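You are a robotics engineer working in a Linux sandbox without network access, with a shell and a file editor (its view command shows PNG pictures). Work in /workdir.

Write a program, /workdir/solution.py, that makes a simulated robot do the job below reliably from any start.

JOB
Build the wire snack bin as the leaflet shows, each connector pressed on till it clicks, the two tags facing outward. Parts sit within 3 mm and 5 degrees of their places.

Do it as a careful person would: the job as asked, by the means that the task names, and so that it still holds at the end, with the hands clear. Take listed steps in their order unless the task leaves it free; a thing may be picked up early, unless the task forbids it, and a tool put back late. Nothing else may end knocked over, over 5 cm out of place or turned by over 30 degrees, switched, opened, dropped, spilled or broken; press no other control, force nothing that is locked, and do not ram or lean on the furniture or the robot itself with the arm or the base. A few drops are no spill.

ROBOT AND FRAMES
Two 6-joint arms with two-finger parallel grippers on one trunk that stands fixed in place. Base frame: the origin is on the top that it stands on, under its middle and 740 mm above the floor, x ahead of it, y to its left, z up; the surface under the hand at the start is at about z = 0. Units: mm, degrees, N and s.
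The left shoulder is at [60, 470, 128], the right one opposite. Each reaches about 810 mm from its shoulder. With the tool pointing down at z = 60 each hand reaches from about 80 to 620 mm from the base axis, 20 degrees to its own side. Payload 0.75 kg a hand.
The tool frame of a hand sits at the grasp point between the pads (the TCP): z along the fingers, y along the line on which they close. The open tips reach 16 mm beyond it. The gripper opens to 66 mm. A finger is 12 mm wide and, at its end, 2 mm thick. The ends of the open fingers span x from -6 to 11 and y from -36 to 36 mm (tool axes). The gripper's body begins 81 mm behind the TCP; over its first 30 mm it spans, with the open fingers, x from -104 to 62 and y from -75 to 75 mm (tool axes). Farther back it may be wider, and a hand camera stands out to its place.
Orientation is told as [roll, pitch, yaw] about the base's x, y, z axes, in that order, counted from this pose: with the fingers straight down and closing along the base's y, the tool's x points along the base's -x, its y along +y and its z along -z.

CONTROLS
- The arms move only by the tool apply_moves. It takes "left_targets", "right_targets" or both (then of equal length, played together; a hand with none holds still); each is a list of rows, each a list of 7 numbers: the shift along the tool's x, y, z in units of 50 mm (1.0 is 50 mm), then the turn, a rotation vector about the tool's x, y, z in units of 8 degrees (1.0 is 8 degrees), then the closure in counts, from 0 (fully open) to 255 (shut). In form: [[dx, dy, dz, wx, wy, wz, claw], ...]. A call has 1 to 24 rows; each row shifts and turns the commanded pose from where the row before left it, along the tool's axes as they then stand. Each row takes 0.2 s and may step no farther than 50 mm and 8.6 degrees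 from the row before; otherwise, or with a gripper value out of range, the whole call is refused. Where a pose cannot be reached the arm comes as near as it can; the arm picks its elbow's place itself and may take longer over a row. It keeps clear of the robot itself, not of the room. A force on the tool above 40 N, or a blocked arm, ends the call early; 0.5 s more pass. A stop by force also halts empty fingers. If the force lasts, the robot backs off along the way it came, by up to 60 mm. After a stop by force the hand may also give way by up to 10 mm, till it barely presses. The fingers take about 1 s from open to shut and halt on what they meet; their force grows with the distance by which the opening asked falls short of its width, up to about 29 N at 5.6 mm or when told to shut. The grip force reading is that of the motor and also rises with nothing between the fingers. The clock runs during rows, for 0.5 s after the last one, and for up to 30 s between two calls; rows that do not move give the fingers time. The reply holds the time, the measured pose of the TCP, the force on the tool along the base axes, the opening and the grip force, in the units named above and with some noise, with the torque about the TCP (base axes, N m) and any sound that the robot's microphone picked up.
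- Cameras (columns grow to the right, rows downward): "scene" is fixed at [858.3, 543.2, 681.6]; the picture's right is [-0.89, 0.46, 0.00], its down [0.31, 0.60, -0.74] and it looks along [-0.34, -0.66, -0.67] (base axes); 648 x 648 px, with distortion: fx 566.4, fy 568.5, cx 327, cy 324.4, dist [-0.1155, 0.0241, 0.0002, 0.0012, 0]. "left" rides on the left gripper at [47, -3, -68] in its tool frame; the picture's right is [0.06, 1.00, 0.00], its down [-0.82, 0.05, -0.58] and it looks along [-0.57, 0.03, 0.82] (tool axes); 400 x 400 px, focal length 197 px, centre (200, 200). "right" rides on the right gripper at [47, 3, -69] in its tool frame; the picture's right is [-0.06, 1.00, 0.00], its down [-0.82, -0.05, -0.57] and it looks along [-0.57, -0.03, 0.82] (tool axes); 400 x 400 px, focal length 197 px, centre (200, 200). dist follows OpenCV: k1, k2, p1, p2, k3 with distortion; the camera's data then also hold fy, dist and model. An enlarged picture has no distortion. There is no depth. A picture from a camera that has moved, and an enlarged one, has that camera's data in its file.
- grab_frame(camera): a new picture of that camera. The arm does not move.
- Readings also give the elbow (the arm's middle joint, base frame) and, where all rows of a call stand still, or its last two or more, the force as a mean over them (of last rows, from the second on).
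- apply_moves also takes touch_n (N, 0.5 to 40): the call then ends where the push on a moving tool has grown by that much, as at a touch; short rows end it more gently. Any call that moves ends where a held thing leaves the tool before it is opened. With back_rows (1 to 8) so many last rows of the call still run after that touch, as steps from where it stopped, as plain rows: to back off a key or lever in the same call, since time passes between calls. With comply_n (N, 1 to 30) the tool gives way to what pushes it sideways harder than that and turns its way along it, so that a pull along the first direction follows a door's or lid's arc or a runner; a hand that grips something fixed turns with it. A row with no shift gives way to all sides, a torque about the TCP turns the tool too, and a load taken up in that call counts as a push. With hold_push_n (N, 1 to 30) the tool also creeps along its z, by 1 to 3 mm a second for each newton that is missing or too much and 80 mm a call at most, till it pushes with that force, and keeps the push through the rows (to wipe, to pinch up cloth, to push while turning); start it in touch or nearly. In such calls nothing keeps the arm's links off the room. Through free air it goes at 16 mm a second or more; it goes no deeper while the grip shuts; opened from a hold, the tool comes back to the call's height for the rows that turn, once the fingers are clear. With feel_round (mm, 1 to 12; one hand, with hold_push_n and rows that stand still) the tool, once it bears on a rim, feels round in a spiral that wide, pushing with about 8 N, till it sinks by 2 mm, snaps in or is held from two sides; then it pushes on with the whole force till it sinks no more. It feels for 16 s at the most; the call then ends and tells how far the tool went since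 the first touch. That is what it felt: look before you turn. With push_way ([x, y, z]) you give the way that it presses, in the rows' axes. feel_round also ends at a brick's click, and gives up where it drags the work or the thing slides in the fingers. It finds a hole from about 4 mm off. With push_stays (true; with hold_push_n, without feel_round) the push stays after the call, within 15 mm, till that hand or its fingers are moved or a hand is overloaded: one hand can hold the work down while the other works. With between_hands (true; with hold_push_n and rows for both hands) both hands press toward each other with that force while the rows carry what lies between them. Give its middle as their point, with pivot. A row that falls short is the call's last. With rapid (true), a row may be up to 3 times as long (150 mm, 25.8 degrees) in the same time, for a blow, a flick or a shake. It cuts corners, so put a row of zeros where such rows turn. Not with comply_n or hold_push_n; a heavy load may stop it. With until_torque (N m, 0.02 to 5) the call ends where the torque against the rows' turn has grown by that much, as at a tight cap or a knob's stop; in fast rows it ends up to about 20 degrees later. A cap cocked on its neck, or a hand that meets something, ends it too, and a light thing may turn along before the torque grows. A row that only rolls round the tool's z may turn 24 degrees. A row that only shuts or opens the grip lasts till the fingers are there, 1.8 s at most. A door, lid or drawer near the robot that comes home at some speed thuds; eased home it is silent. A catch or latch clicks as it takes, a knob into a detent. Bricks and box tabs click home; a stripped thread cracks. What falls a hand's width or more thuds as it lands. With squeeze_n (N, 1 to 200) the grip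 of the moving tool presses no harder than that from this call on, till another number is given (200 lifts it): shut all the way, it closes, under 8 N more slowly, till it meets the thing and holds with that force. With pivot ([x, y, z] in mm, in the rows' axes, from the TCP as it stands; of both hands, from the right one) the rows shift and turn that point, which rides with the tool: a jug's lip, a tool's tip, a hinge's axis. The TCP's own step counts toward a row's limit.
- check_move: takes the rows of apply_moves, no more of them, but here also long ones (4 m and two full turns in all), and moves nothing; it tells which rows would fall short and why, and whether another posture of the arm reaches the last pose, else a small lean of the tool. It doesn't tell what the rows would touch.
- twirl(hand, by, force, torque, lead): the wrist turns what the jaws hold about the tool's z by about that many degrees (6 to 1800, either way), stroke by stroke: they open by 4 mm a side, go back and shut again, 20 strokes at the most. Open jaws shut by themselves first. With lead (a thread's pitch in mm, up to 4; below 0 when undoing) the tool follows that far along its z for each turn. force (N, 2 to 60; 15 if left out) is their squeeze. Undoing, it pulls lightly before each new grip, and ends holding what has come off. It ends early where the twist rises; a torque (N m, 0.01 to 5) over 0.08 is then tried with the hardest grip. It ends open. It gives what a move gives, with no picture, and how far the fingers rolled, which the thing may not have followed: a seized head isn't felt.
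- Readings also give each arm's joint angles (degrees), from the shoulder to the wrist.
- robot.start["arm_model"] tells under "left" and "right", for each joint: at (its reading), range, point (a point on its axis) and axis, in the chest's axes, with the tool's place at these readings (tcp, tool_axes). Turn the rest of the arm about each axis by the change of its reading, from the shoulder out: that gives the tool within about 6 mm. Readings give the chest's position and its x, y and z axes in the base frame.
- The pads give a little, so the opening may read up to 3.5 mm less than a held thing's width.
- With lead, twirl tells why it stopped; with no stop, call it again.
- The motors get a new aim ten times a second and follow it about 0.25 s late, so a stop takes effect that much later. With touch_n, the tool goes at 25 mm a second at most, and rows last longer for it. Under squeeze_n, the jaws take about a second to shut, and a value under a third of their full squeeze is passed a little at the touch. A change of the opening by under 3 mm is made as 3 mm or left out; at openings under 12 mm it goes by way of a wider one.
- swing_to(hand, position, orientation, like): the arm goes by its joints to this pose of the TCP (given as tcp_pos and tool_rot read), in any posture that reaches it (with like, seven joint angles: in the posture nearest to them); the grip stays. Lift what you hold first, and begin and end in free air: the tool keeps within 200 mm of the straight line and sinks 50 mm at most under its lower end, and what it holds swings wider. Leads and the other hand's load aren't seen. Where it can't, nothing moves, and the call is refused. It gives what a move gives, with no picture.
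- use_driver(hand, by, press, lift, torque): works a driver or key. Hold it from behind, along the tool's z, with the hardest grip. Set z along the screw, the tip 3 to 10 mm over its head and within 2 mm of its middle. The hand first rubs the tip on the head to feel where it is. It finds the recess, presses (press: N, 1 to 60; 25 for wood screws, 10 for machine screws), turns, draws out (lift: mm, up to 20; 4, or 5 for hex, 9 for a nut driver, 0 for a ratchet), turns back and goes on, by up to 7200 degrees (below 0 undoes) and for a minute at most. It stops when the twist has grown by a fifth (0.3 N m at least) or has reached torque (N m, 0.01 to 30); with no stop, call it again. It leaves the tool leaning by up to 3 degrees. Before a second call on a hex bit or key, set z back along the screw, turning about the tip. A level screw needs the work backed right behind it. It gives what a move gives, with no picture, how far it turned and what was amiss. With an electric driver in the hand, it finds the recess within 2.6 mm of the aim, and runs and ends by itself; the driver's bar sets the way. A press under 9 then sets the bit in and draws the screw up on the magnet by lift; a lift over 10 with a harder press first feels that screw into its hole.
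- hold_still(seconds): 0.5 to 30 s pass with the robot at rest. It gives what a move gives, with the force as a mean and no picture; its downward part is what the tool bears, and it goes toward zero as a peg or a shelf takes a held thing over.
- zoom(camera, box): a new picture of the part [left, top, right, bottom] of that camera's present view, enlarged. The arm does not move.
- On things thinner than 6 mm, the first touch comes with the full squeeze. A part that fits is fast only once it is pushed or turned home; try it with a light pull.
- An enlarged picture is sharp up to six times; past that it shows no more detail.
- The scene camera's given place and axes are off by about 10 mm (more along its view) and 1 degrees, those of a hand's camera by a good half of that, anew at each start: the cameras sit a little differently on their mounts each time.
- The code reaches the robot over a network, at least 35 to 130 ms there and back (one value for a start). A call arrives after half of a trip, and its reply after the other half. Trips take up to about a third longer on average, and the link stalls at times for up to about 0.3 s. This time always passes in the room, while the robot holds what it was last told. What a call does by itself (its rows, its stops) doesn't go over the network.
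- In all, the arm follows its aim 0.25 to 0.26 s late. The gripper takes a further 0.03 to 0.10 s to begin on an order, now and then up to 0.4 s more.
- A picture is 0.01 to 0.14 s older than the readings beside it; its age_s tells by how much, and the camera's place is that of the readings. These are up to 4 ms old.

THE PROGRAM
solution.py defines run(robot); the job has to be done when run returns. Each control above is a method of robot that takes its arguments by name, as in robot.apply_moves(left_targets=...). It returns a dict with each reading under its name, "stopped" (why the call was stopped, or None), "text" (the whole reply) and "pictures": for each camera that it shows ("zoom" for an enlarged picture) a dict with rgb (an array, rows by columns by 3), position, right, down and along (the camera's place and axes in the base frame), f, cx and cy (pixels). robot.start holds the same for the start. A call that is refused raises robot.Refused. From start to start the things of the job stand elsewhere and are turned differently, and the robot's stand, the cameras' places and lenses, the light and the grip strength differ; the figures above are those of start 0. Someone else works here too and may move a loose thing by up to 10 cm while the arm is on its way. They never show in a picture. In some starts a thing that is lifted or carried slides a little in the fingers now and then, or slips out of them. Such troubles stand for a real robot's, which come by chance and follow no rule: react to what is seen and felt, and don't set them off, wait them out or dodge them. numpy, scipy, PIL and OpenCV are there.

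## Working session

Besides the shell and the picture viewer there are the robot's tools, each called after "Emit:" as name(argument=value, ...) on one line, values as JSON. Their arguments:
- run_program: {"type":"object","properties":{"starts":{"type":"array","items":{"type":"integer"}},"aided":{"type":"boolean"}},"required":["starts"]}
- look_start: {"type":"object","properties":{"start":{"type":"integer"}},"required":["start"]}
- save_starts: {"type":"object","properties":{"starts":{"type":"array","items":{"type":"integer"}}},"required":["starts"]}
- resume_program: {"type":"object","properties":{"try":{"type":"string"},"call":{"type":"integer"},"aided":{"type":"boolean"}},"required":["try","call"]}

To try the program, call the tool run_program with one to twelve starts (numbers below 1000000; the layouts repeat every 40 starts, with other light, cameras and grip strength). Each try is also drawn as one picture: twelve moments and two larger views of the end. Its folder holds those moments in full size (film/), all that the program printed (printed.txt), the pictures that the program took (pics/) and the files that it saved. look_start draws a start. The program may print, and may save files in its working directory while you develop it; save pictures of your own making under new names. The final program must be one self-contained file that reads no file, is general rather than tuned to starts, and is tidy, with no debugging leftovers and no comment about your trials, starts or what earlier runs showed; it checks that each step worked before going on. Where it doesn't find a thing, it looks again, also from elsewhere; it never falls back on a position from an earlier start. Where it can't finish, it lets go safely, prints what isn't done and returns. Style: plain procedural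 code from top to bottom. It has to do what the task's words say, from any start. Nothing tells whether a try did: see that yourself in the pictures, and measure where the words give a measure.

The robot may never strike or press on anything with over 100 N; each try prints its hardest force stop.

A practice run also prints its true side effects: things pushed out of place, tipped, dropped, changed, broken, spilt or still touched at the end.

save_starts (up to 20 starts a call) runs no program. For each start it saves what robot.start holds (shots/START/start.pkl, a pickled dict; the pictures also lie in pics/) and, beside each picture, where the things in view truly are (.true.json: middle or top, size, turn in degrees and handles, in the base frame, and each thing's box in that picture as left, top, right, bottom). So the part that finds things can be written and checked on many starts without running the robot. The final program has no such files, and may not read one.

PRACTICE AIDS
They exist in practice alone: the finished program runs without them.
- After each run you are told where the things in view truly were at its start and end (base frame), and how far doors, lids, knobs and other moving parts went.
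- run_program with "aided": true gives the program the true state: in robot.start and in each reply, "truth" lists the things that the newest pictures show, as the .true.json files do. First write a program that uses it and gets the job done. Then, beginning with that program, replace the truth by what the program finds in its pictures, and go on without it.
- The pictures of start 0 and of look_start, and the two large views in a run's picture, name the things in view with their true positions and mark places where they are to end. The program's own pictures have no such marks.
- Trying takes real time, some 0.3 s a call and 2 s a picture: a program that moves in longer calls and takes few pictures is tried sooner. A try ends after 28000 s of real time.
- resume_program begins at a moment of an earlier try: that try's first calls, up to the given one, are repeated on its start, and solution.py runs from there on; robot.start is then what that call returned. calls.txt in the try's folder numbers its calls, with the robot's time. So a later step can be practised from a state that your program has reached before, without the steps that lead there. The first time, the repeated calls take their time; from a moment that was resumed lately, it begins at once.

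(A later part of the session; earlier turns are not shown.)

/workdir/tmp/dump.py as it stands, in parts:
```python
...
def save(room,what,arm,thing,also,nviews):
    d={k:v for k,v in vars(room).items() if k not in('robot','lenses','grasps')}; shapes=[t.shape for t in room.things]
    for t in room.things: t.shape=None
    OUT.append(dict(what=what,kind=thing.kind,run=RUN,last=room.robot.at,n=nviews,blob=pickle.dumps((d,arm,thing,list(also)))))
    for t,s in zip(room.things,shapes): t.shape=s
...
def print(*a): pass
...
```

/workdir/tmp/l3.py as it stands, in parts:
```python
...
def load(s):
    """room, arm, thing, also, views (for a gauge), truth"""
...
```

Emit:
run_program(starts=[30,31,32,33,34,35,36,37,38,39], aided=false)

```text
start 30: the program ran to its end; ended at 1722 s after 1391 calls; force stops 0; side effects: none; picture: runs/045_start30/film.png
truly, at the start (base frame, mm): wire bin floor middle [536.0, -78.0, 10.0], turned -63.0 degrees; wire grid middle [655.0, -409.0, 67.0], turned 84.0 degrees; wire grid middle [618.0, -405.0, 67.0], turned 84.0 degrees; wire grid middle [581.0, -402.0, 67.0], turned 84.0 degrees; wire grid middle [544.0, -398.0, 67.0], turned 84.0 degrees; wire grid middle [508.0, -395.0, 67.0], turned 84.0 degrees; wire grid middle [471.0, -391.0, 67.0], turned 84.0 degrees; wire grid middle [434.0, -388.0, 67.0], turned 84.0 degrees; sweet tag middle [425.0, 255.0, 36.0], turned 90.0 degrees; salty tag middle [425.0, 165.0, 36.0], turned 90.0 degrees; slotted connector middle [639.0, 197.0, 19.0], turned -83.0 degrees; slotted connector middle [639.0, 282.0, 19.0], turned 6.0 degrees; slotted connector middle [482.0, 296.0, 19.0], turned 42.0 degrees; slotted connector middle [571.0, 223.0, 19.0], turned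 -155.0 degrees; slotted connector middle [469.0, 131.0, 19.0], turned 96.0 degrees; slotted connector middle [495.0, 197.0, 19.0], turned -98.0 degrees
truly, at the end (base frame, mm): wire bin floor middle [519.0, -76.0, 10.0], turned -84.0 degrees; wire grid middle [451.0, -20.0, 63.0], turned -174.0 degrees; wire grid middle [463.0, -144.0, 63.0], turned -174.0 degrees; wire grid middle [507.0, 48.0, 63.0], turned -84.0 degrees; wire grid middle [532.0, -200.0, 63.0], turned 6.0 degrees; wire grid middle [519.0, -76.0, 63.0], turned 17.0 degrees; wire grid middle [575.0, -7.0, 63.0], turned 96.0 degrees; wire grid middle [588.0, -132.0, 63.0], turned -162.0 degrees; sweet tag middle [451.0, -20.0, 112.0], turned -84.0 degrees; salty tag middle [463.0, -145.0, 112.0], turned -84.0 degrees; slotted connector middle [569.0, 55.0, 116.0], turned -84.0 degrees; slotted connector middle [445.0, 42.0, 116.0], turned 6.0 degrees; slotted connector middle [594.0, -194.0, 116.0], turned 6.0 degrees; slotted connector middle [581.0, -70.0, 116.0], turned 96.0 degrees; slotted connector middle [470.0, -207.0, 116.0], turned -175.0 degrees; slotted connector middle [457.0, -82.0, 116.0], turned -174.0 degrees
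The bin is built.

start 31: the program ran to its end; ended at 1697 s after 1356 calls; force stops 0; side effects: none; picture: runs/045_start31/film.png
truly, at the start (base frame, mm): wire bin floor middle [444.0, -26.0, 10.0], turned -94.0 degrees; wire grid middle [590.0, -302.0, 67.0], turned 86.0 degrees; wire grid middle [553.0, -299.0, 67.0], turned 86.0 degrees; wire grid middle [516.0, -297.0, 67.0], turned 86.0 degrees; wire grid middle [479.0, -294.0, 67.0], turned 86.0 degrees; wire grid middle [442.0, -292.0, 67.0], turned 86.0 degrees; wire grid middle [405.0, -289.0, 67.0], turned 86.0 degrees; wire grid middle [368.0, -286.0, 67.0], turned 86.0 degrees; sweet tag middle [458.0, 308.0, 14.0], turned -90.0 degrees; salty tag middle [426.0, 213.0, 6.0], turned 178.0 degrees; slotted connector middle [568.0, 296.0, 19.0], turned 65.0 degrees; slotted connector middle [590.0, 389.0, 19.0], turned 131.0 degrees; slotted connector middle [505.0, 270.0, 19.0], turned 140.0 degrees; slotted connector middle [528.0, 388.0, 19.0], turned 97.0 degrees; slotted connector middle [397.0, 269.0, 19.0], turned 85.0 degrees; slotted connector middle [441.0, 381.0, 19.0], turned 58.0 degrees
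truly, at the end (base frame, mm): wire bin floor middle [443.0, -23.0, 10.0], turned -93.0 degrees; wire grid middle [384.0, 43.0, 63.0], turned -3.0 degrees; wire grid middle [377.0, -82.0, 63.0], turned 87.0 degrees; wire grid middle [450.0, 102.0, 63.0], turned 8.0 degrees; wire grid middle [436.0, -148.0, 63.0], turned -3.0 degrees; wire grid middle [443.0, -23.0, 63.0], turned -93.0 degrees; wire grid middle [509.0, 36.0, 63.0], turned 87.0 degrees; wire grid middle [502.0, -89.0, 63.0], turned 87.0 degrees; sweet tag middle [384.0, 42.0, 112.0], turned -93.0 degrees; salty tag middle [377.0, -82.0, 112.0], turned -93.0 degrees; slotted connector middle [387.0, 105.0, 116.0], turned -4.0 degrees; slotted connector middle [498.0, -151.0, 116.0], turned 177.0 degrees; slotted connector middle [505.0, -27.0, 116.0], turned -93.0 degrees; slotted connector middle [373.0, -144.0, 116.0], turned 176.0 degrees; slotted connector middle [512.0, 98.0, 116.0], turned 87.0 degrees; slotted connector middle [380.0, -20.0, 116.0], turned 88.0 degrees
Setback: the left arm was stopped: stopped in row 1 (left hand): the held thing left the tool; the commanded pose is now the measured one.
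The bin is built.

start 32: the program ran to its end; ended at 1476 s after 1162 calls; force stops 0; side effects: none; picture: runs/045_start32/film.png
truly, at the start (base frame, mm): wire bin floor middle [473.0, 3.0, 10.0], turned 54.0 degrees; wire grid middle [595.0, -277.0, 67.0], turned 98.0 degrees; wire grid middle [558.0, -282.0, 67.0], turned 98.0 degrees; wire grid middle [521.0, -287.0, 67.0], turned 98.0 degrees; wire grid middle [485.0, -293.0, 67.0], turned 98.0 degrees; wire grid middle [448.0, -298.0, 67.0], turned 98.0 degrees; wire grid middle [412.0, -303.0, 67.0], turned 98.0 degrees; wire grid middle [375.0, -308.0, 67.0], turned 98.0 degrees; sweet tag middle [375.0, 355.0, 36.0], turned 90.0 degrees; salty tag middle [403.0, 414.0, 6.0], turned 24.0 degrees; slotted connector middle [594.0, 235.0, 19.0], turned -21.0 degrees; slotted connector middle [575.0, 350.0, 19.0], turned 115.0 degrees; slotted connector middle [483.0, 212.0, 16.0], turned 41.0 degrees; slotted connector middle [505.0, 350.0, 19.0], turned 165.0 degrees; slotted connector middle [400.0, 260.0, 19.0], turned 116.0 degrees; slotted connector middle [427.0, 339.0, 19.0], turned 32.0 degrees
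truly, at the end (base frame, mm): wire bin floor middle [443.0, 4.0, 10.0], turned 55.0 degrees; wire grid middle [428.0, 91.0, 63.0], turned 145.0 degrees; wire grid middle [355.0, -11.0, 63.0], turned 55.0 degrees; wire grid middle [515.0, 105.0, 63.0], turned 55.0 degrees; wire grid middle [370.0, -98.0, 63.0], turned -35.0 degrees; wire grid middle [443.0, 3.0, 63.0], turned 145.0 degrees; wire grid middle [530.0, 18.0, 63.0], turned -22.0 degrees; wire grid middle [457.0, -84.0, 63.0], turned 55.0 degrees; sweet tag middle [428.0, 91.0, 112.0], turned -126.0 degrees; salty tag middle [356.0, -11.0, 112.0], turned -125.0 degrees; slotted connector middle [392.0, 40.0, 116.0], turned -36.0 degrees; slotted connector middle [421.0, -135.0, 116.0], turned -35.0 degrees; slotted connector middle [464.0, 142.0, 116.0], turned 55.0 degrees; slotted connector middle [494.0, -33.0, 116.0], turned 145.0 degrees; slotted connector middle [566.0, 69.0, 116.0], turned -125.0 degrees; slotted connector middle [319.0, -62.0, 116.0], turned 54.0 degrees
The bin is built.

start 33: the program ran to its end; ended at 1699 s after 1354 calls; force stops 0; side effects: none; picture: runs/045_start33/film.png
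truly, at the start (base frame, mm): wire bin floor middle [410.0, 52.0, 10.0], turned 85.0 degrees; wire grid middle [599.0, -259.0, 67.0], turned 75.0 degrees; wire grid middle [563.0, -250.0, 67.0], turned 75.0 degrees; wire grid middle [528.0, -240.0, 67.0], turned 75.0 degrees; wire grid middle [492.0, -231.0, 67.0], turned 75.0 degrees; wire grid middle [456.0, -221.0, 67.0], turned 75.0 degrees; wire grid middle [420.0, -212.0, 67.0], turned 75.0 degrees; wire grid middle [385.0, -202.0, 67.0], turned 75.0 degrees; sweet tag middle [412.0, 437.0, 5.0], turned -53.0 degrees; salty tag middle [375.0, 265.0, 36.0], turned 90.0 degrees; slotted connector middle [615.0, 236.0, 16.0], turned -148.0 degrees; slotted connector middle [612.0, 388.0, 16.0], turned -159.0 degrees; slotted connector middle [520.0, 235.0, 19.0], turned -177.0 degrees; slotted connector middle [497.0, 319.0, 19.0], turned 51.0 degrees; slotted connector middle [418.0, 249.0, 19.0], turned -135.0 degrees; slotted connector middle [439.0, 393.0, 19.0], turned -73.0 degrees
truly, at the end (base frame, mm): wire bin floor middle [436.0, 55.0, 10.0], turned 83.0 degrees; wire grid middle [382.0, 124.0, 63.0], turned -9.0 degrees; wire grid middle [367.0, 0.0, 63.0], turned 83.0 degrees; wire grid middle [451.0, 179.0, 63.0], turned -97.0 degrees; wire grid middle [422.0, -70.0, 63.0], turned -7.0 degrees; wire grid middle [436.0, 55.0, 63.0], turned 1.0 degrees; wire grid middle [506.0, 109.0, 63.0], turned 5.0 degrees; wire grid middle [491.0, -14.0, 63.0], turned 83.0 degrees; sweet tag middle [382.0, 124.0, 112.0], turned -96.0 degrees; salty tag middle [367.0, -1.0, 112.0], turned -97.0 degrees; slotted connector middle [389.0, 186.0, 116.0], turned -97.0 degrees; slotted connector middle [499.0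, 47.0, 116.0], turned 173.0 degrees; slotted connector middle [374.0, 62.0, 116.0], turned -97.0 degrees; slotted connector middle [484.0, -77.0, 116.0], turned 83.0 degrees; slotted connector middle [513.0, 172.0, 116.0], turned 83.0 degrees; slotted connector middle [360.0, -62.0, 116.0], turned 174.0 degrees
Setback: the tag does not go onto its seat.
The bin is built.

start 34: the program ran to its end; ended at 1882 s after 1342 calls; force stops 0; side effects: none; picture: runs/045_start34/film.png
truly, at the start (base frame, mm): wire bin floor middle [558.0, 68.0, 10.0], turned -132.0 degrees; wire grid middle [631.0, -191.0, 67.0], turned 100.0 degrees; wire grid middle [595.0, -197.0, 67.0], turned 100.0 degrees; wire grid middle [559.0, -203.0, 67.0], turned 100.0 degrees; wire grid middle [522.0, -210.0, 67.0], turned 100.0 degrees; wire grid middle [486.0, -216.0, 67.0], turned 100.0 degrees; wire grid middle [449.0, -223.0, 67.0], turned 100.0 degrees; wire grid middle [413.0, -229.0, 67.0], turned 100.0 degrees; sweet tag middle [449.0, 481.0, 5.0], turned -175.0 degrees; salty tag middle [425.0, 315.0, 36.0], turned 90.0 degrees; slotted connector middle [665.0, 271.0, 16.0], turned 33.0 degrees; slotted connector middle [653.0, 418.0, 19.0], turned 13.0 degrees; slotted connector middle [554.0, 381.0, 19.0], turned 140.0 degrees; slotted connector middle [550.0, 442.0, 19.0], turned 7.0 degrees; slotted connector middle [483.0, 262.0, 16.0], turned -38.0 degrees; slotted connector middle [485.0, 400.0, 19.0], turned -145.0 degrees
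truly, at the end (base frame, mm): wire bin floor middle [516.0, 67.0, 10.0], turned -110.0 degrees; wire grid middle [478.0, 147.0, 63.0], turned 70.0 degrees; wire grid middle [436.0, 29.0, 63.0], turned 70.0 degrees; wire grid middle [558.0, 185.0, 63.0], turned -20.0 degrees; wire grid middle [474.0, -51.0, 63.0], turned -8.0 degrees; wire grid middle [516.0, 67.0, 63.0], turned 160.0 degrees; wire grid middle [596.0, 105.0, 63.0], turned -109.0 degrees; wire grid middle [554.0, -12.0, 63.0], turned -20.0 degrees; sweet tag middle [478.0, 148.0, 112.0], turned -110.0 degrees; salty tag middle [436.0, 29.0, 112.0], turned -110.0 degrees; slotted connector middle [499.0, 206.0, 116.0], turned 71.0 degrees; slotted connector middle [617.0, 164.0, 116.0], turned -109.0 degrees; slotted connector middle [415.0, -29.0, 116.0], turned 160.0 degrees; slotted connector middle [575.0, 46.0, 116.0], turned -109.0 degrees; slotted connector middle [457.0, 88.0, 116.0], turned -20.0 degrees; slotted connector middle [533.0, -71.0, 116.0], turned 70.0 degrees
Setback: the connector is not where it should be.
Setback: the connector is not where it should be.
The bin is built.

start 35: the program ran to its end; ended at 1813 s after 1370 calls; force stops 0; side effects: none; picture: runs/045_start35/film.png
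truly, at the start (base frame, mm): wire bin floor middle [550.0, 80.0, 10.0], turned -19.0 degrees; wire grid middle [626.0, -213.0, 67.0], turned 87.0 degrees; wire grid middle [589.0, -211.0, 67.0], turned 87.0 degrees; wire grid middle [552.0, -209.0, 67.0], turned 87.0 degrees; wire grid middle [515.0, -207.0, 67.0], turned 87.0 degrees; wire grid middle [478.0, -205.0, 67.0], turned 87.0 degrees; wire grid middle [441.0, -204.0, 67.0], turned 87.0 degrees; wire grid middle [404.0, -202.0, 67.0], turned 87.0 degrees; sweet tag middle [434.0, 415.0, 36.0], turned 83.0 degrees; salty tag middle [586.0, 374.0, 14.0], turned -102.0 degrees; slotted connector middle [622.0, 306.0, 19.0], turned 83.0 degrees; slotted connector middle [670.0, 388.0, 16.0], turned -79.0 degrees; slotted connector middle [459.0, 292.0, 19.0], turned 150.0 degrees; slotted connector middle [562.0, 436.0, 19.0], turned -86.0 degrees; slotted connector middle [483.0, 360.0, 19.0], turned -78.0 degrees; slotted connector middle [500.0, 442.0, 19.0], turned -142.0 degrees
truly, at the end (base frame, mm): wire bin floor middle [481.0, 41.0, 10.0], turned -78.0 degrees; wire grid middle [407.0, 90.0, 63.0], turned 102.0 degrees; wire grid middle [433.0, -33.0, 63.0], turned 11.0 degrees; wire grid middle [456.0, 164.0, 63.0], turned -168.0 degrees; wire grid middle [506.0, -81.0, 63.0], turned 23.0 degrees; wire grid middle [481.0, 41.0, 63.0], turned 23.0 degrees; wire grid middle [530.0, 115.0, 63.0], turned 22.0 degrees; wire grid middle [555.0, -8.0, 63.0], turned 102.0 degrees; sweet tag middle [407.0, 90.0, 112.0], turned -78.0 degrees; salty tag middle [433.0, -34.0, 112.0], turned -78.0 degrees; slotted connector middle [517.0, 176.0, 116.0], turned 102.0 degrees; slotted connector middle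 [395.0, 151.0, 116.0], turned -168.0 degrees; slotted connector middle [542.0, 54.0, 116.0], turned 12.0 degrees; slotted connector middle [420.0, 28.0, 116.0], turned -78.0 degrees; slotted connector middle [568.0, -69.0, 116.0], turned -168.0 degrees; slotted connector middle [445.0, -94.0, 116.0], turned 12.0 degrees
Setback: the connector is not where it should be.
The bin is built.

start 36: the program ran to its end; ended at 1721 s after 1332 calls; force stops 0; side effects: none; picture: runs/045_start36/film.png
truly, at the start (base frame, mm): wire bin floor middle [469.0, 62.0, 10.0], turned -90.0 degrees; wire grid middle [601.0, -272.0, 67.0], turned 72.0 degrees; wire grid middle [566.0, -260.0, 67.0], turned 72.0 degrees; wire grid middle [531.0, -249.0, 67.0], turned 72.0 degrees; wire grid middle [495.0, -238.0, 67.0], turned 72.0 degrees; wire grid middle [460.0, -226.0, 67.0], turned 72.0 degrees; wire grid middle [425.0, -215.0, 67.0], turned 72.0 degrees; wire grid middle [390.0, -204.0, 67.0], turned 72.0 degrees; sweet tag middle [397.0, 374.0, 19.0], turned -85.0 degrees; salty tag middle [375.0, 265.0, 36.0], turned 90.0 degrees; slotted connector middle [334.0, 390.0, 16.0], turned 86.0 degrees; slotted connector middle [568.0, 299.0, 19.0], turned -110.0 degrees; slotted connector middle [498.0, 311.0, 19.0], turned -176.0 degrees; slotted connector middle [515.0, 385.0, 19.0], turned -91.0 degrees; slotted connector middle [438.0, 297.0, 19.0], turned 102.0 degrees; slotted connector middle [432.0, 391.0, 19.0], turned 107.0 degrees
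truly, at the end (base frame, mm): wire bin floor middle [472.0, 61.0, 10.0], turned -91.0 degrees; wire grid middle [411.0, 124.0, 63.0], turned 89.0 degrees; wire grid middle [408.0, 0.0, 63.0], turned 89.0 degrees; wire grid middle [474.0, 186.0, 63.0], turned -1.0 degrees; wire grid middle [469.0, -64.0, 63.0], turned -1.0 degrees; wire grid middle [472.0, 61.0, 63.0], turned 179.0 degrees; wire grid middle [536.0, 122.0, 63.0], turned -169.0 degrees; wire grid middle [533.0, -3.0, 63.0], turned 11.0 degrees; sweet tag middle [410.0, 124.0, 112.0], turned -91.0 degrees; salty tag middle [408.0, 0.0, 112.0], turned -91.0 degrees; slotted connector middle [412.0, 187.0, 116.0], turned 179.0 degrees; slotted connector middle [534.0, 60.0, 116.0], turned -91.0 degrees; slotted connector middle [409.0, 62.0, 116.0], turned -91.0 degrees; slotted connector middle [532.0, -65.0, 116.0], turned 179.0 degrees; slotted connector middle [407.0, -63.0, 116.0], turned -1.0 degrees; slotted connector middle [537.0, 185.0, 116.0], turned 179.0 degrees
Setback: the grid has turned in the fingers.
Setback: the left arm was stopped: stopped in row 5 (left hand): the held thing left the tool; the commanded pose is now the measured one.
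The bin is built.

start 37: the program ran to its end; ended at 1610 s after 1281 calls; force stops 0; side effects: none; picture: runs/045_start37/film.png
truly, at the start (base frame, mm): wire bin floor middle [533.0, 56.0, 10.0], turned -156.0 degrees; wire grid middle [651.0, -188.0, 67.0], turned 100.0 degrees; wire grid middle [615.0, -194.0, 67.0], turned 100.0 degrees; wire grid middle [578.0, -201.0, 67.0], turned 100.0 degrees; wire grid middle [542.0, -207.0, 67.0], turned 100.0 degrees; wire grid middle [506.0, -213.0, 67.0], turned 100.0 degrees; wire grid middle [469.0, -219.0, 67.0], turned 100.0 degrees; wire grid middle [433.0, -226.0, 67.0], turned 100.0 degrees; sweet tag middle [425.0, 405.0, 36.0], turned 90.0 degrees; salty tag middle [454.0, 335.0, 14.0], turned 85.0 degrees; slotted connector middle [661.0, 338.0, 17.0], turned 71.0 degrees; slotted connector middle [605.0, 430.0, 19.0], turned -30.0 degrees; slotted connector middle [592.0, 298.0, 19.0], turned 1.0 degrees; slotted connector middle [542.0, 423.0, 19.0], turned -59.0 degrees; slotted connector middle [533.0, 297.0, 19.0], turned 63.0 degrees; slotted connector middle [465.0, 414.0, 19.0], turned 17.0 degrees
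truly, at the end (base frame, mm): wire bin floor middle [499.0, 74.0, 10.0], turned -159.0 degrees; wire grid middle [534.0, 155.0, 63.0], turned 111.0 degrees; wire grid middle [417.0, 110.0, 63.0], turned 21.0 degrees; wire grid middle [615.0, 119.0, 63.0], turned 111.0 degrees; wire grid middle [382.0, 29.0, 63.0], turned -58.0 degrees; wire grid middle [499.0, 74.0, 63.0], turned -69.0 degrees; wire grid middle [579.0, 38.0, 63.0], turned -69.0 degrees; wire grid middle [463.0, -7.0, 63.0], turned -69.0 degrees; sweet tag middle [535.0, 155.0, 112.0], turned -159.0 degrees; salty tag middle [418.0, 110.0, 112.0], turned -160.0 degrees; slotted connector middle [593.0, 178.0, 116.0], turned 21.0 degrees; slotted connector middle [521.0, 16.0, 116.0], turned 21.0 degrees; slotted connector middle [638.0, 61.0, 116.0], turned 21.0 degrees; slotted connector middle [405.0, -29.0, 116.0], turned -69.0 degrees; slotted connector middle [359.0, 87.0, 116.0], turned 21.0 degrees; slotted connector middle [476.0, 132.0, 116.0], turned 22.0 degrees
The bin is built.

start 38: the program ran to its end; ended at 1954 s after 1514 calls; force stops 0; side effects: none; picture: runs/045_start38/film.png
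truly, at the start (base frame, mm): wire bin floor middle [532.0, 61.0, 10.0], turned 14.0 degrees; wire grid middle [649.0, -202.0, 67.0], turned 101.0 degrees; wire grid middle [613.0, -208.0, 67.0], turned 101.0 degrees; wire grid middle [577.0, -215.0, 67.0], turned 101.0 degrees; wire grid middle [540.0, -222.0, 67.0], turned 101.0 degrees; wire grid middle [504.0, -229.0, 67.0], turned 101.0 degrees; wire grid middle [468.0, -236.0, 67.0], turned 101.0 degrees; wire grid middle [431.0, -243.0, 67.0], turned 101.0 degrees; sweet tag middle [430.0, 251.0, 6.0], turned 178.0 degrees; salty tag middle [425.0, 310.0, 36.0], turned 97.0 degrees; slotted connector middle [623.0, 338.0, 19.0], turned 97.0 degrees; slotted connector middle [614.0, 417.0, 19.0], turned 122.0 degrees; slotted connector middle [553.0, 330.0, 19.0], turned 147.0 degrees; slotted connector middle [545.0, 449.0, 19.0], turned 165.0 degrees; slotted connector middle [484.0, 322.0, 19.0], turned -163.0 degrees; slotted connector middle [479.0, 425.0, 19.0], turned -124.0 degrees
truly, at the end (base frame, mm): wire bin floor middle [513.0, 92.0, 10.0], turned 25.0 degrees; wire grid middle [543.0, 175.0, 63.0], turned -155.0 degrees; wire grid middle [430.0, 122.0, 63.0], turned 25.0 degrees; wire grid middle [626.0, 145.0, 63.0], turned 115.0 degrees; wire grid middle [399.0, 39.0, 63.0], turned -65.0 degrees; wire grid middle [513.0, 92.0, 63.0], turned -65.0 degrees; wire grid middle [595.0, 62.0, 63.0], turned -54.0 degrees; wire grid middle [482.0, 9.0, 63.0], turned -52.0 degrees; sweet tag middle [542.0, 175.0, 112.0], turned -155.0 degrees; salty tag middle [428.0, 122.0, 112.0], turned -155.0 degrees; slotted connector middle [600.0, 201.0, 116.0], turned 115.0 degrees; slotted connector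 middle [486.0, 149.0, 116.0], turned 115.0 degrees; slotted connector middle [652.0, 88.0, 116.0], turned 115.0 degrees; slotted connector middle [373.0, 96.0, 116.0], turned 115.0 degrees; slotted connector middle [539.0, 35.0, 116.0], turned 25.0 degrees; slotted connector middle [425.0, -17.0, 116.0], turned 115.0 degrees
The bin is built.

start 39: the program ran to its end; ended at 2041 s after 1573 calls; force stops 0; side effects: none; picture: runs/045_start39/film.png
truly, at the start (base frame, mm): wire bin floor middle [594.0, 12.0, 10.0], turned 12.0 degrees; wire grid middle [685.0, -328.0, 67.0], turned 92.0 degrees; wire grid middle [648.0, -329.0, 67.0], turned 92.0 degrees; wire grid middle [611.0, -330.0, 67.0], turned 92.0 degrees; wire grid middle [574.0, -332.0, 67.0], turned 92.0 degrees; wire grid middle [537.0, -333.0, 67.0], turned 92.0 degrees; wire grid middle [500.0, -334.0, 67.0], turned 92.0 degrees; wire grid middle [463.0, -335.0, 67.0], turned 92.0 degrees; sweet tag middle [475.0, 305.0, 36.0], turned 90.0 degrees; salty tag middle [475.0, 215.0, 36.0], turned 90.0 degrees; slotted connector middle [531.0, 159.0, 16.0], turned -6.0 degrees; slotted connector middle [680.0, 209.0, 19.0], turned -95.0 degrees; slotted connector middle [594.0, 184.0, 19.0], turned 114.0 degrees; slotted connector middle [605.0, 300.0, 19.0], turned 165.0 degrees; slotted connector middle [535.0, 220.0, 19.0], turned -170.0 degrees; slotted connector middle [530.0, 285.0, 19.0], turned 143.0 degrees
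truly, at the end (base frame, mm): wire bin floor middle [535.0, -48.0, 10.0], turned 65.0 degrees; wire grid middle [505.0, 35.0, 63.0], turned -115.0 degrees; wire grid middle [452.0, -78.0, 63.0], turned -115.0 degrees; wire grid middle [589.0, 65.0, 63.0], turned 164.0 degrees; wire grid middle [482.0, -161.0, 63.0], turned -16.0 degrees; wire grid middle [535.0, -48.0, 63.0], turned 155.0 degrees; wire grid middle [618.0, -18.0, 63.0], turned 155.0 degrees; wire grid middle [565.0, -131.0, 63.0], turned -13.0 degrees; sweet tag middle [505.0, 36.0, 112.0], turned -116.0 degrees; salty tag middle [451.0, -78.0, 112.0], turned -116.0 degrees; slotted connector middle [645.0, 38.0, 116.0], turned -25.0 degrees; slotted connector middle [532.0, 92.0, 116.0], turned -115.0 degrees; slotted connector middle [591.0, -75.0, 116.0], turned 65.0 degrees; slotted connector middle [478.0, -21.0, 116.0], turned 65.0 degrees; slotted connector middle [538.0, -188.0, 116.0], turned 154.0 degrees; slotted connector middle [425.0, -134.0, 116.0], turned 65.0 degrees
Setback: the fingers do not have the grid as they should.
The bin is built.
```

```bash
cd /workdir && md5sum solution.py tmp/final_044.py && ls runs/045_start31 runs/045_start31/film && head -c 600 runs/045_start31/calls.txt && echo ... && grep -c -i -E "snap|click" runs/045_start*/calls.txt; cat tmp/judge.py; cat runs/045_start31/printed.txt
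```

```text
7cd0770d404ec9acc546f0b6de3219d0  solution.py
7cd0770d404ec9acc546f0b6de3219d0  tmp/final_044.py
runs/045_start31:
calls.txt
film
film.png
pics
printed.txt
solution.py

runs/045_start31/film:
00_0s.png
01_63s.png
02_104s.png
03_185s.png
04_261s.png
05_410s.png
06_565s.png
07_823s.png
08_964s.png
09_1189s.png
10_1390s.png
11_1697s.png
1 0.8 s swing_to
2 2.6 s apply_moves
3 6.8 s apply_moves
4 7.6 s swing_to
5 8.4 s swing_to
6 10.2 s apply_moves
7 15.0 s apply_moves
8 15.8 s swing_to
9 15.9 s zoom
10 16.7 s zoom
11 18.3 s zoom
12 22.9 s zoom
13 26.7 s apply_moves
14 26.8 s zoom
15 32.5 s apply_moves
16 33.7 s apply_moves
17 33.8 s zoom
18 39.5 s apply_moves
19 42.2 s apply_moves
20 42.3 s zoom
21 48.1 s apply_moves
22 51.1 s apply_moves
23 51.2 s zoom
24 55.9 s apply_moves
25 55.9 s zoom
26 59.2 s apply_moves
27 59.2 s zoom
28 63.1 s apply_moves
29 63.2 s zoom
30 66.6 s apply_moves
31 66.7 s zoom
32 70.3 s apply_moves
33 70....
runs/045_start30/calls.txt:0
runs/045_start31/calls.txt:0
runs/045_start32/calls.txt:0
runs/045_start33/calls.txt:0
runs/045_start34/calls.txt:0
runs/045_start35/calls.txt:0
runs/045_start36/calls.txt:0
runs/045_start37/calls.txt:0
runs/045_start38/calls.txt:0
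runs/045_start39/calls.txt:0
"""Offsets of the parts from their seats, by the newest truth that lists each (aided runs)."""
import pickle,sys,glob,numpy as np
np.set_printoptions(precision=1,suppress=True,linewidth=200)
for d in sorted(glob.glob(f'runs/{sys.argv[1]}_start*')):
    L=pickle.load(open(d+'/log.pkl','rb'))
    l=[l for l in L if l[2].get('truth') and l[1].get('camera')=='scene' and any('floor' in t['name'] for t in l[2]['truth'])][-1]
    ts=l[2]['truth']; fl=[t for t in ts if 'floor' in t['name']][0]
    cs=np.array([t['centre'] for t in ts if 'connector' in t['name']],float)
    a=np.radians(fl['yaw']); R=np.array([[np.cos(a),-np.sin(a),0],[np.sin(a),np.cos(a),0],[0,0,1]])
    out=[]
    for t in ts:
        p=(np.array(t['centre'])-fl['centre']*np.array([1,1,0]))@R
        if 'tag' in t['name']: out.append((t['name'][:5],(np.abs(p)-[62.5,62.5,111]).round(1).tolist(),t['tilt']))
    print(d[5:],len(ts),out)
Setback: the left arm was stopped: stopped in row 1 (left hand): the held thing left the tool; the commanded pose is now the measured one.
The bin is built.
```

View /workdir/runs/045_start36/film.png

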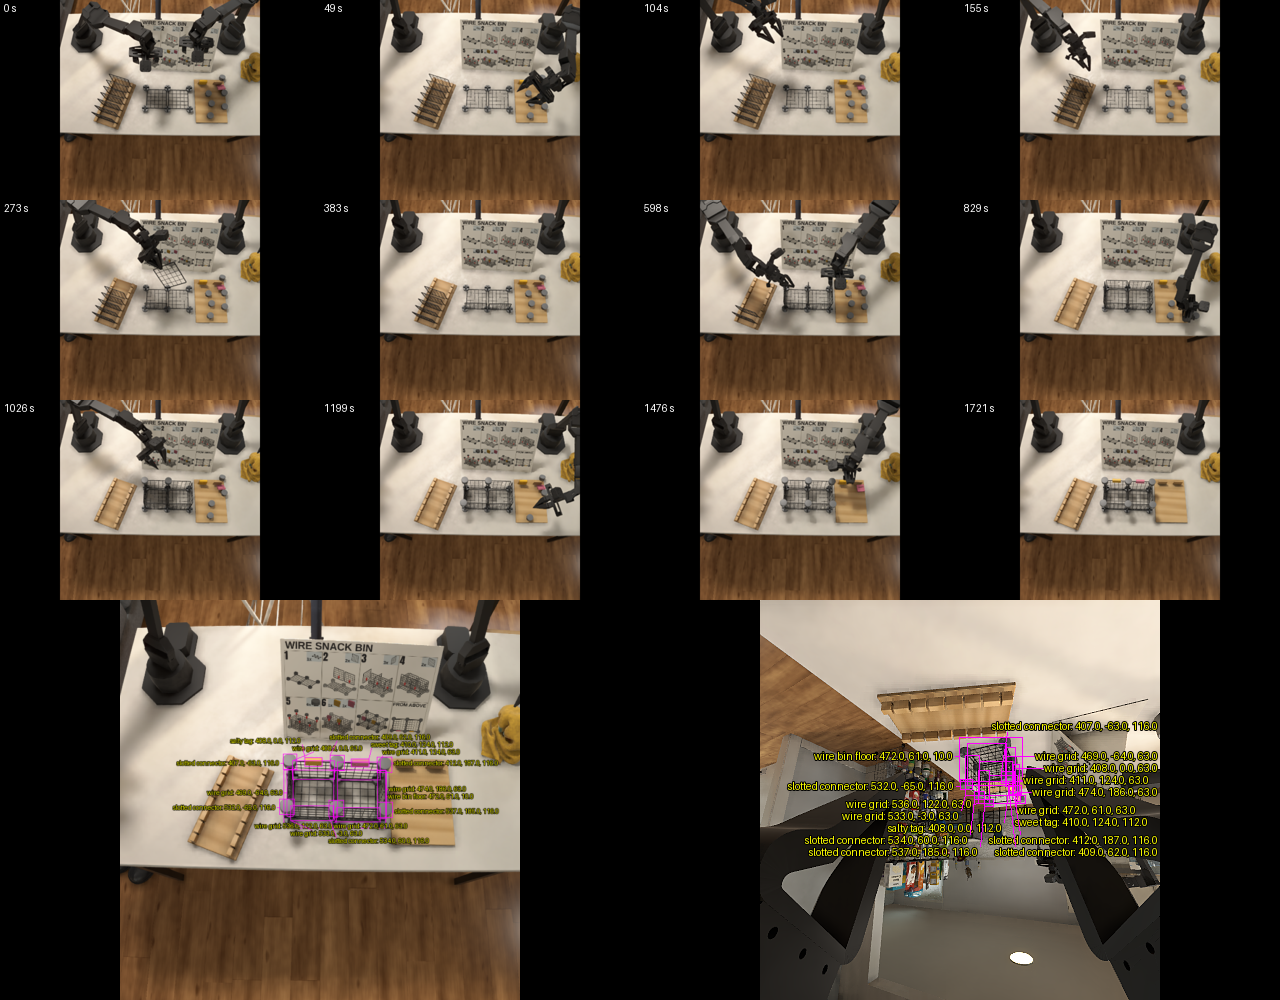

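```bash
cd /workdir && cat > tmp/measure045.py <<'P'
import numpy as np, itertools
from scipy.optimize import linear_sum_assignment as lsa
# floor (x,y,turn); grids (x,y) at z 63; sweet, salty (x,y,turn) at z 112; connectors (x,y,turn) at z 116
D={
30:((519,-76,-84),[(451,-20),(463,-144),(507,48),(532,-200),(519,-76),(575,-7),(588,-132)],(451,-20,-84),(463,-145,-84),[(569,55,-84),(445,42,6),(594,-194,6),(581,-70,96),(470,-207,-175),(457,-82,-174)]),
31:((443,-23,-93),[(384,43),(377,-82),(450,102),(436,-148),(443,-23),(509,36),(502,-89)],(384,42,-93),(377,-82,-93),[(387,105,-4),(498,-151,177),(505,-27,-93),(373,-144,176),(512,98,87),(380,-20,88)]),
32:((443,4,55),[(428,91),(355,-11),(515,105),(370,-98),(443,3),(530,18),(457,-84)],(428,91,-126),(356,-11,-125),[(392,40,-36),(421,-135,-35),(464,142,55),(494,-33,145),(566,69,-125),(319,-62,54)]),
33:((436,55,83),[(382,124),(367,0),(451,179),(422,-70),(436,55),(506,109),(491,-14)],(382,124,-96),(367,-1,-97),[(389,186,-97),(499,47,173),(374,62,-97),(484,-77,83),(513,172,83),(360,-62,174)]),
34:((516,67,-110),[(478,147),(436,29),(558,185),(474,-51),(516,67),(596,105),(554,-12)],(478,148,-110),(436,29,-110),[(499,206,71),(617,164,-109),(415,-29,160),(575,46,-109),(457,88,-20),(533,-71,70)]),
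35:((481,41,-78),[(407,90),(433,-33),(456,164),(506,-81),(481,41),(530,115),(555,-8)],(407,90,-78),(433,-34,-78),[(517,176,102),(395,151,-168),(542,54,12),(420,28,-78),(568,-69,-168),(445,-94,12)]),
36:((472,61,-91),[(411,124),(408,0),(474,186),(469,-64),(472,61),(536,122),(533,-3)],(410,124,-91),(408,0,-91),[(412,187,179),(534,60,-91),(409,62,-91),(532,-65,179),(407,-63,-1),(537,185,179)]),
37:((499,74,-159),[(534,155),(417,110),(615,119),(382,29),(499,74),(579,38),(463,-7)],(535,155,-159),(418,110,-160),[(593,178,21),(521,16,21),(638,61,21),(405,-29,-69),(359,87,21),(476,132,22)]),
38:((513,92,25),[(543,175),(430,122),(626,145),(399,39),(513,92),(595,62),(482,9)],(542,175,-155),(428,122,-155),[(600,201,115),(486,149,115),(652,88,115),(373,96,115),(539,35,25),(425,-17,115)]),
39:((535,-48,65),[(505,35),(452,-78),(589,65),(482,-161),(535,-48),(618,-18),(565,-131)],(505,36,-116),(451,-78,-116),[(645,38,-25),(532,92,-115),(591,-75,65),(478,-21,65),(538,-188,154),(425,-134,65)]),
}
G=np.array([(x,y) for x in(-62.5,62.5) for y in(-62.5,62.5)]+[(x,0) for x in(-125,0,125)])
C=np.array([(x,y) for x in(-125,0,125) for y in(-62.5,62.5)])
wrap=lambda a,p:(a+p/2)%p-p/2
for s,(f,g,sw,sa,c) in D.items():
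    a=f[2]+180*(abs(wrap(sw[2]-f[2],360))>90); r=np.radians(a); R=np.array([[np.cos(r),-np.sin(r)],[np.sin(r),np.cos(r)]])
    loc=lambda P:(np.array(P,float)[:,:2]-f[:2])@R
    def worst(P,S):
        d=np.linalg.norm(loc(P)[:,None]-S,axis=2); return d[lsa(d)].max()
    t=np.linalg.norm(np.c_[loc([sw,sa])-[(-62.5,-62.5),(62.5,-62.5)],[1,1]],axis=1)
    print(s,'grids %.1f mm; connectors %.1f mm %.0f deg; tags'%(worst(g,G),worst(c,C),max(abs(wrap(k[2]-a,90)) for k in c)),t.round(1),'mm',[wrap(k[2]-a,360) for k in(sw,sa)],'deg')
P
python3 tmp/measure045.py
python3 - <<'P'
from PIL import Image, ImageDraw
import glob
W=Image.new('RGB',(5*400,2*400))
for i,s in enumerate(range(30,40)):
    im=Image.open(sorted(glob.glob(f'/workdir/runs/045_start{s}/film/*.png'))[-1]).convert('RGB')
    w,h=im.size
    im=im.resize((400,400),Image.LANCZOS); ImageDraw.Draw(im).text((5,5),str(s),fill='yellow'); W.paste(im,(400*(i%5),400*(i//5)))
W.save('/workdir/tmp/ends.png'); print(w,h)
P
ls runs/045_start31/pics | tail -8; ls runs/045_start31/pics | wc -l
```

```text
30 grids 1.1 mm; connectors 1.2 mm 1 deg; tags [1.3 1.1] mm [0.0, 0.0] deg
31 grids 0.5 mm; connectors 1.2 mm 1 deg; tags [1.2 1.1] mm [0.0, 0.0] deg
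32 grids 1.7 mm; connectors 1.7 mm 1 deg; tags [1.1 1.1] mm [-1.0, 0.0] deg
33 grids 1.5 mm; connectors 1.4 mm 1 deg; tags [1.3 2. ] mm [1.0, 0.0] deg
34 grids 1.3 mm; connectors 1.3 mm 1 deg; tags [1.5 1.2] mm [0.0, 0.0] deg
35 grids 1.2 mm; connectors 1.3 mm 0 deg; tags [1.3 1.3] mm [0.0, 0.0] deg
36 grids 0.8 mm; connectors 0.5 mm 0 deg; tags [1.3 1.2] mm [0.0, 0.0] deg
37 grids 1.3 mm; connectors 1.1 mm 1 deg; tags [1. 1.] mm [0.0, -1.0] deg
38 grids 1.1 mm; connectors 1.2 mm 0 deg; tags [1.6 2.2] mm [0.0, 0.0] deg
39 grids 1.2 mm; connectors 1.0 mm 1 deg; tags [1.4 1.4] mm [-1.0, -1.0] deg
640 400
992_zoom.json
992_zoom.png
997_zoom.json
997_zoom.png
998_zoom.json
998_zoom.png
999_zoom.json
999_zoom.png
812
```

View /workdir/tmp/ends.png

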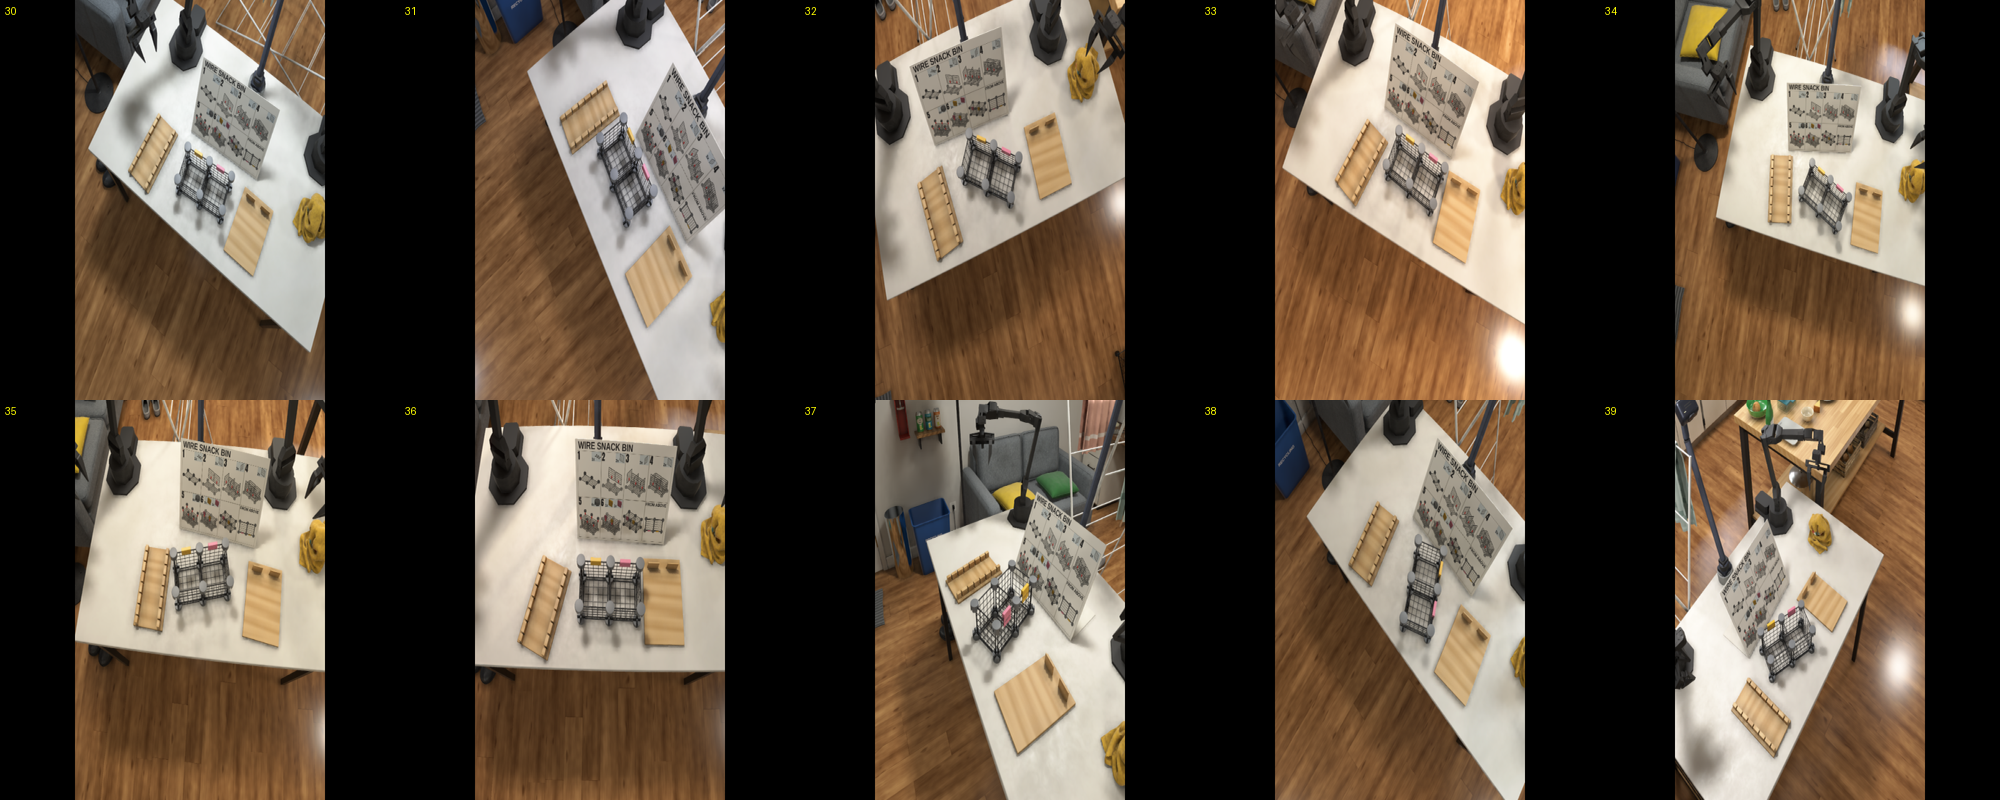

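```bash
cd /workdir && python3 - <<'P'
from PIL import Image, ImageDraw
import glob, json, numpy as np, os
T={30:[(451,-20),(463,-145),-84],31:[(384,42),(377,-82),-93],32:[(428,91),(356,-11),-125],33:[(382,124),(367,-1),-97],34:[(478,148),(436,29),-110],35:[(407,90),(433,-34),-78],36:[(410,124),(408,0),-91],37:[(535,155),(418,110),-159],38:[(542,175),(428,122),-155],39:[(505,36),(451,-78),-116]}
W=Image.new('RGB',(5*360,2*360))
for i,(s,(a,b,t)) in enumerate(T.items()):
    out=np.array([np.sin(np.radians(t)),-np.cos(np.radians(t)),0]); mid=np.r_[(np.array(a)+b)/2,112]
    fs=sorted(glob.glob(f'runs/045_start{s}/pics/*_zoom.json'),key=lambda f:int(os.path.basename(f).split('_')[0]))[-10:]
    best=None
    for k,f in enumerate(fs):
        j=json.load(open(f)); p=np.array(j.get('position') or j.get('camera',{}).get('position'),float)
        v=p-mid; sc=(v@out)/np.linalg.norm(v)+0.04*k
        if best is None or sc>best[0]: best=(sc,f)
    im=Image.open(best[1][:-5]+'.png').convert('RGB').resize((360,360),Image.LANCZOS)
    ImageDraw.Draw(im).text((5,5),f'{s} {os.path.basename(best[1])[:-10]}',fill='red'); W.paste(im,(360*(i%5),360*(i//5)))
W.save('tmp/tags_end.png')
P
md5sum solution.py runs/045_start3[09]/solution.py
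```

```text
7cd0770d404ec9acc546f0b6de3219d0  solution.py
7cd0770d404ec9acc546f0b6de3219d0  runs/045_start30/solution.py
7cd0770d404ec9acc546f0b6de3219d0  runs/045_start39/solution.py
```

View /workdir/tmp/tags_end.png

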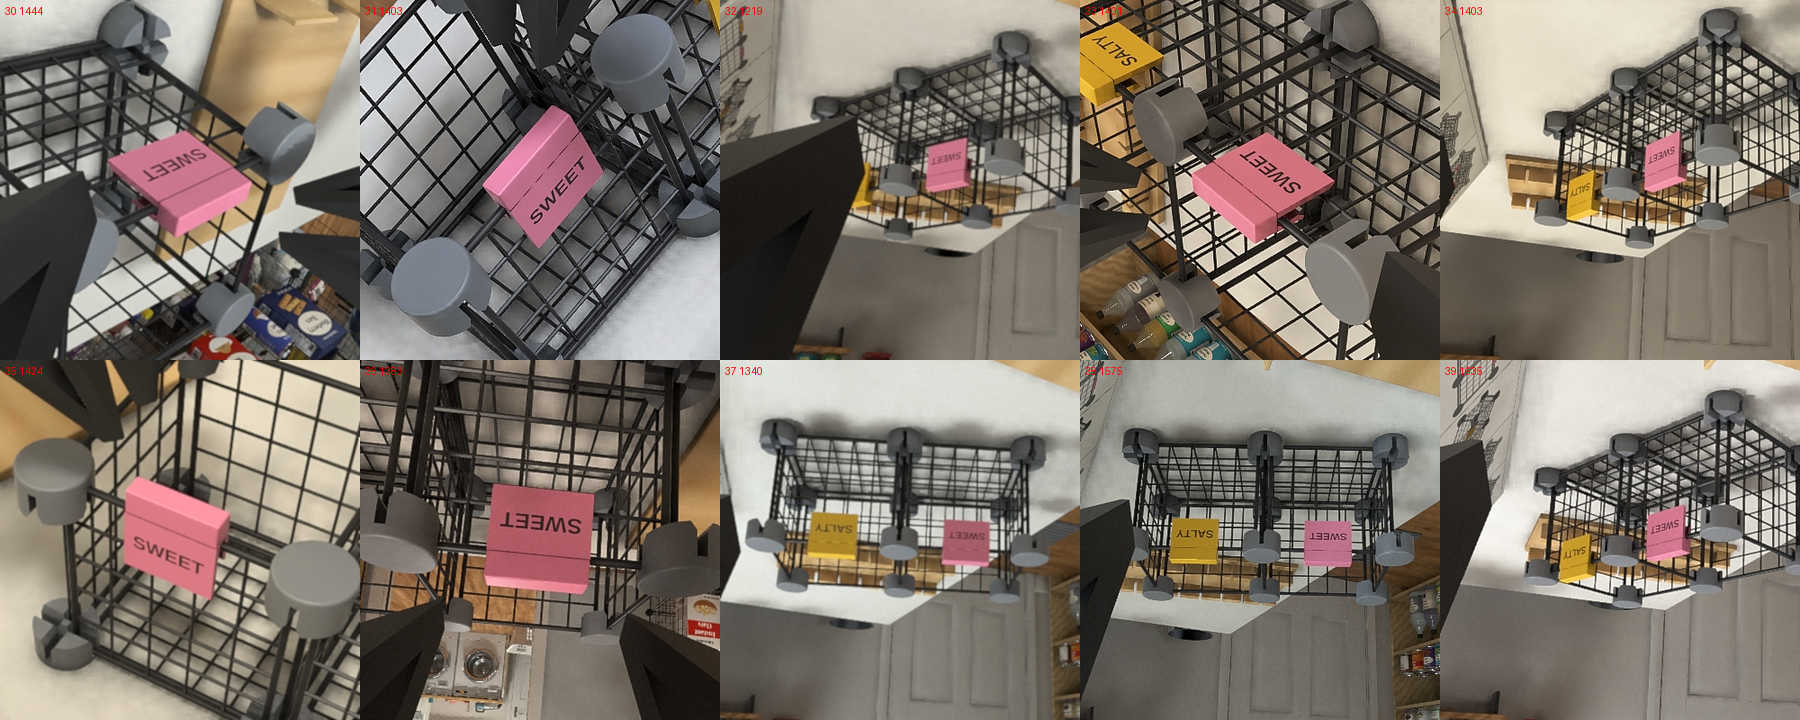

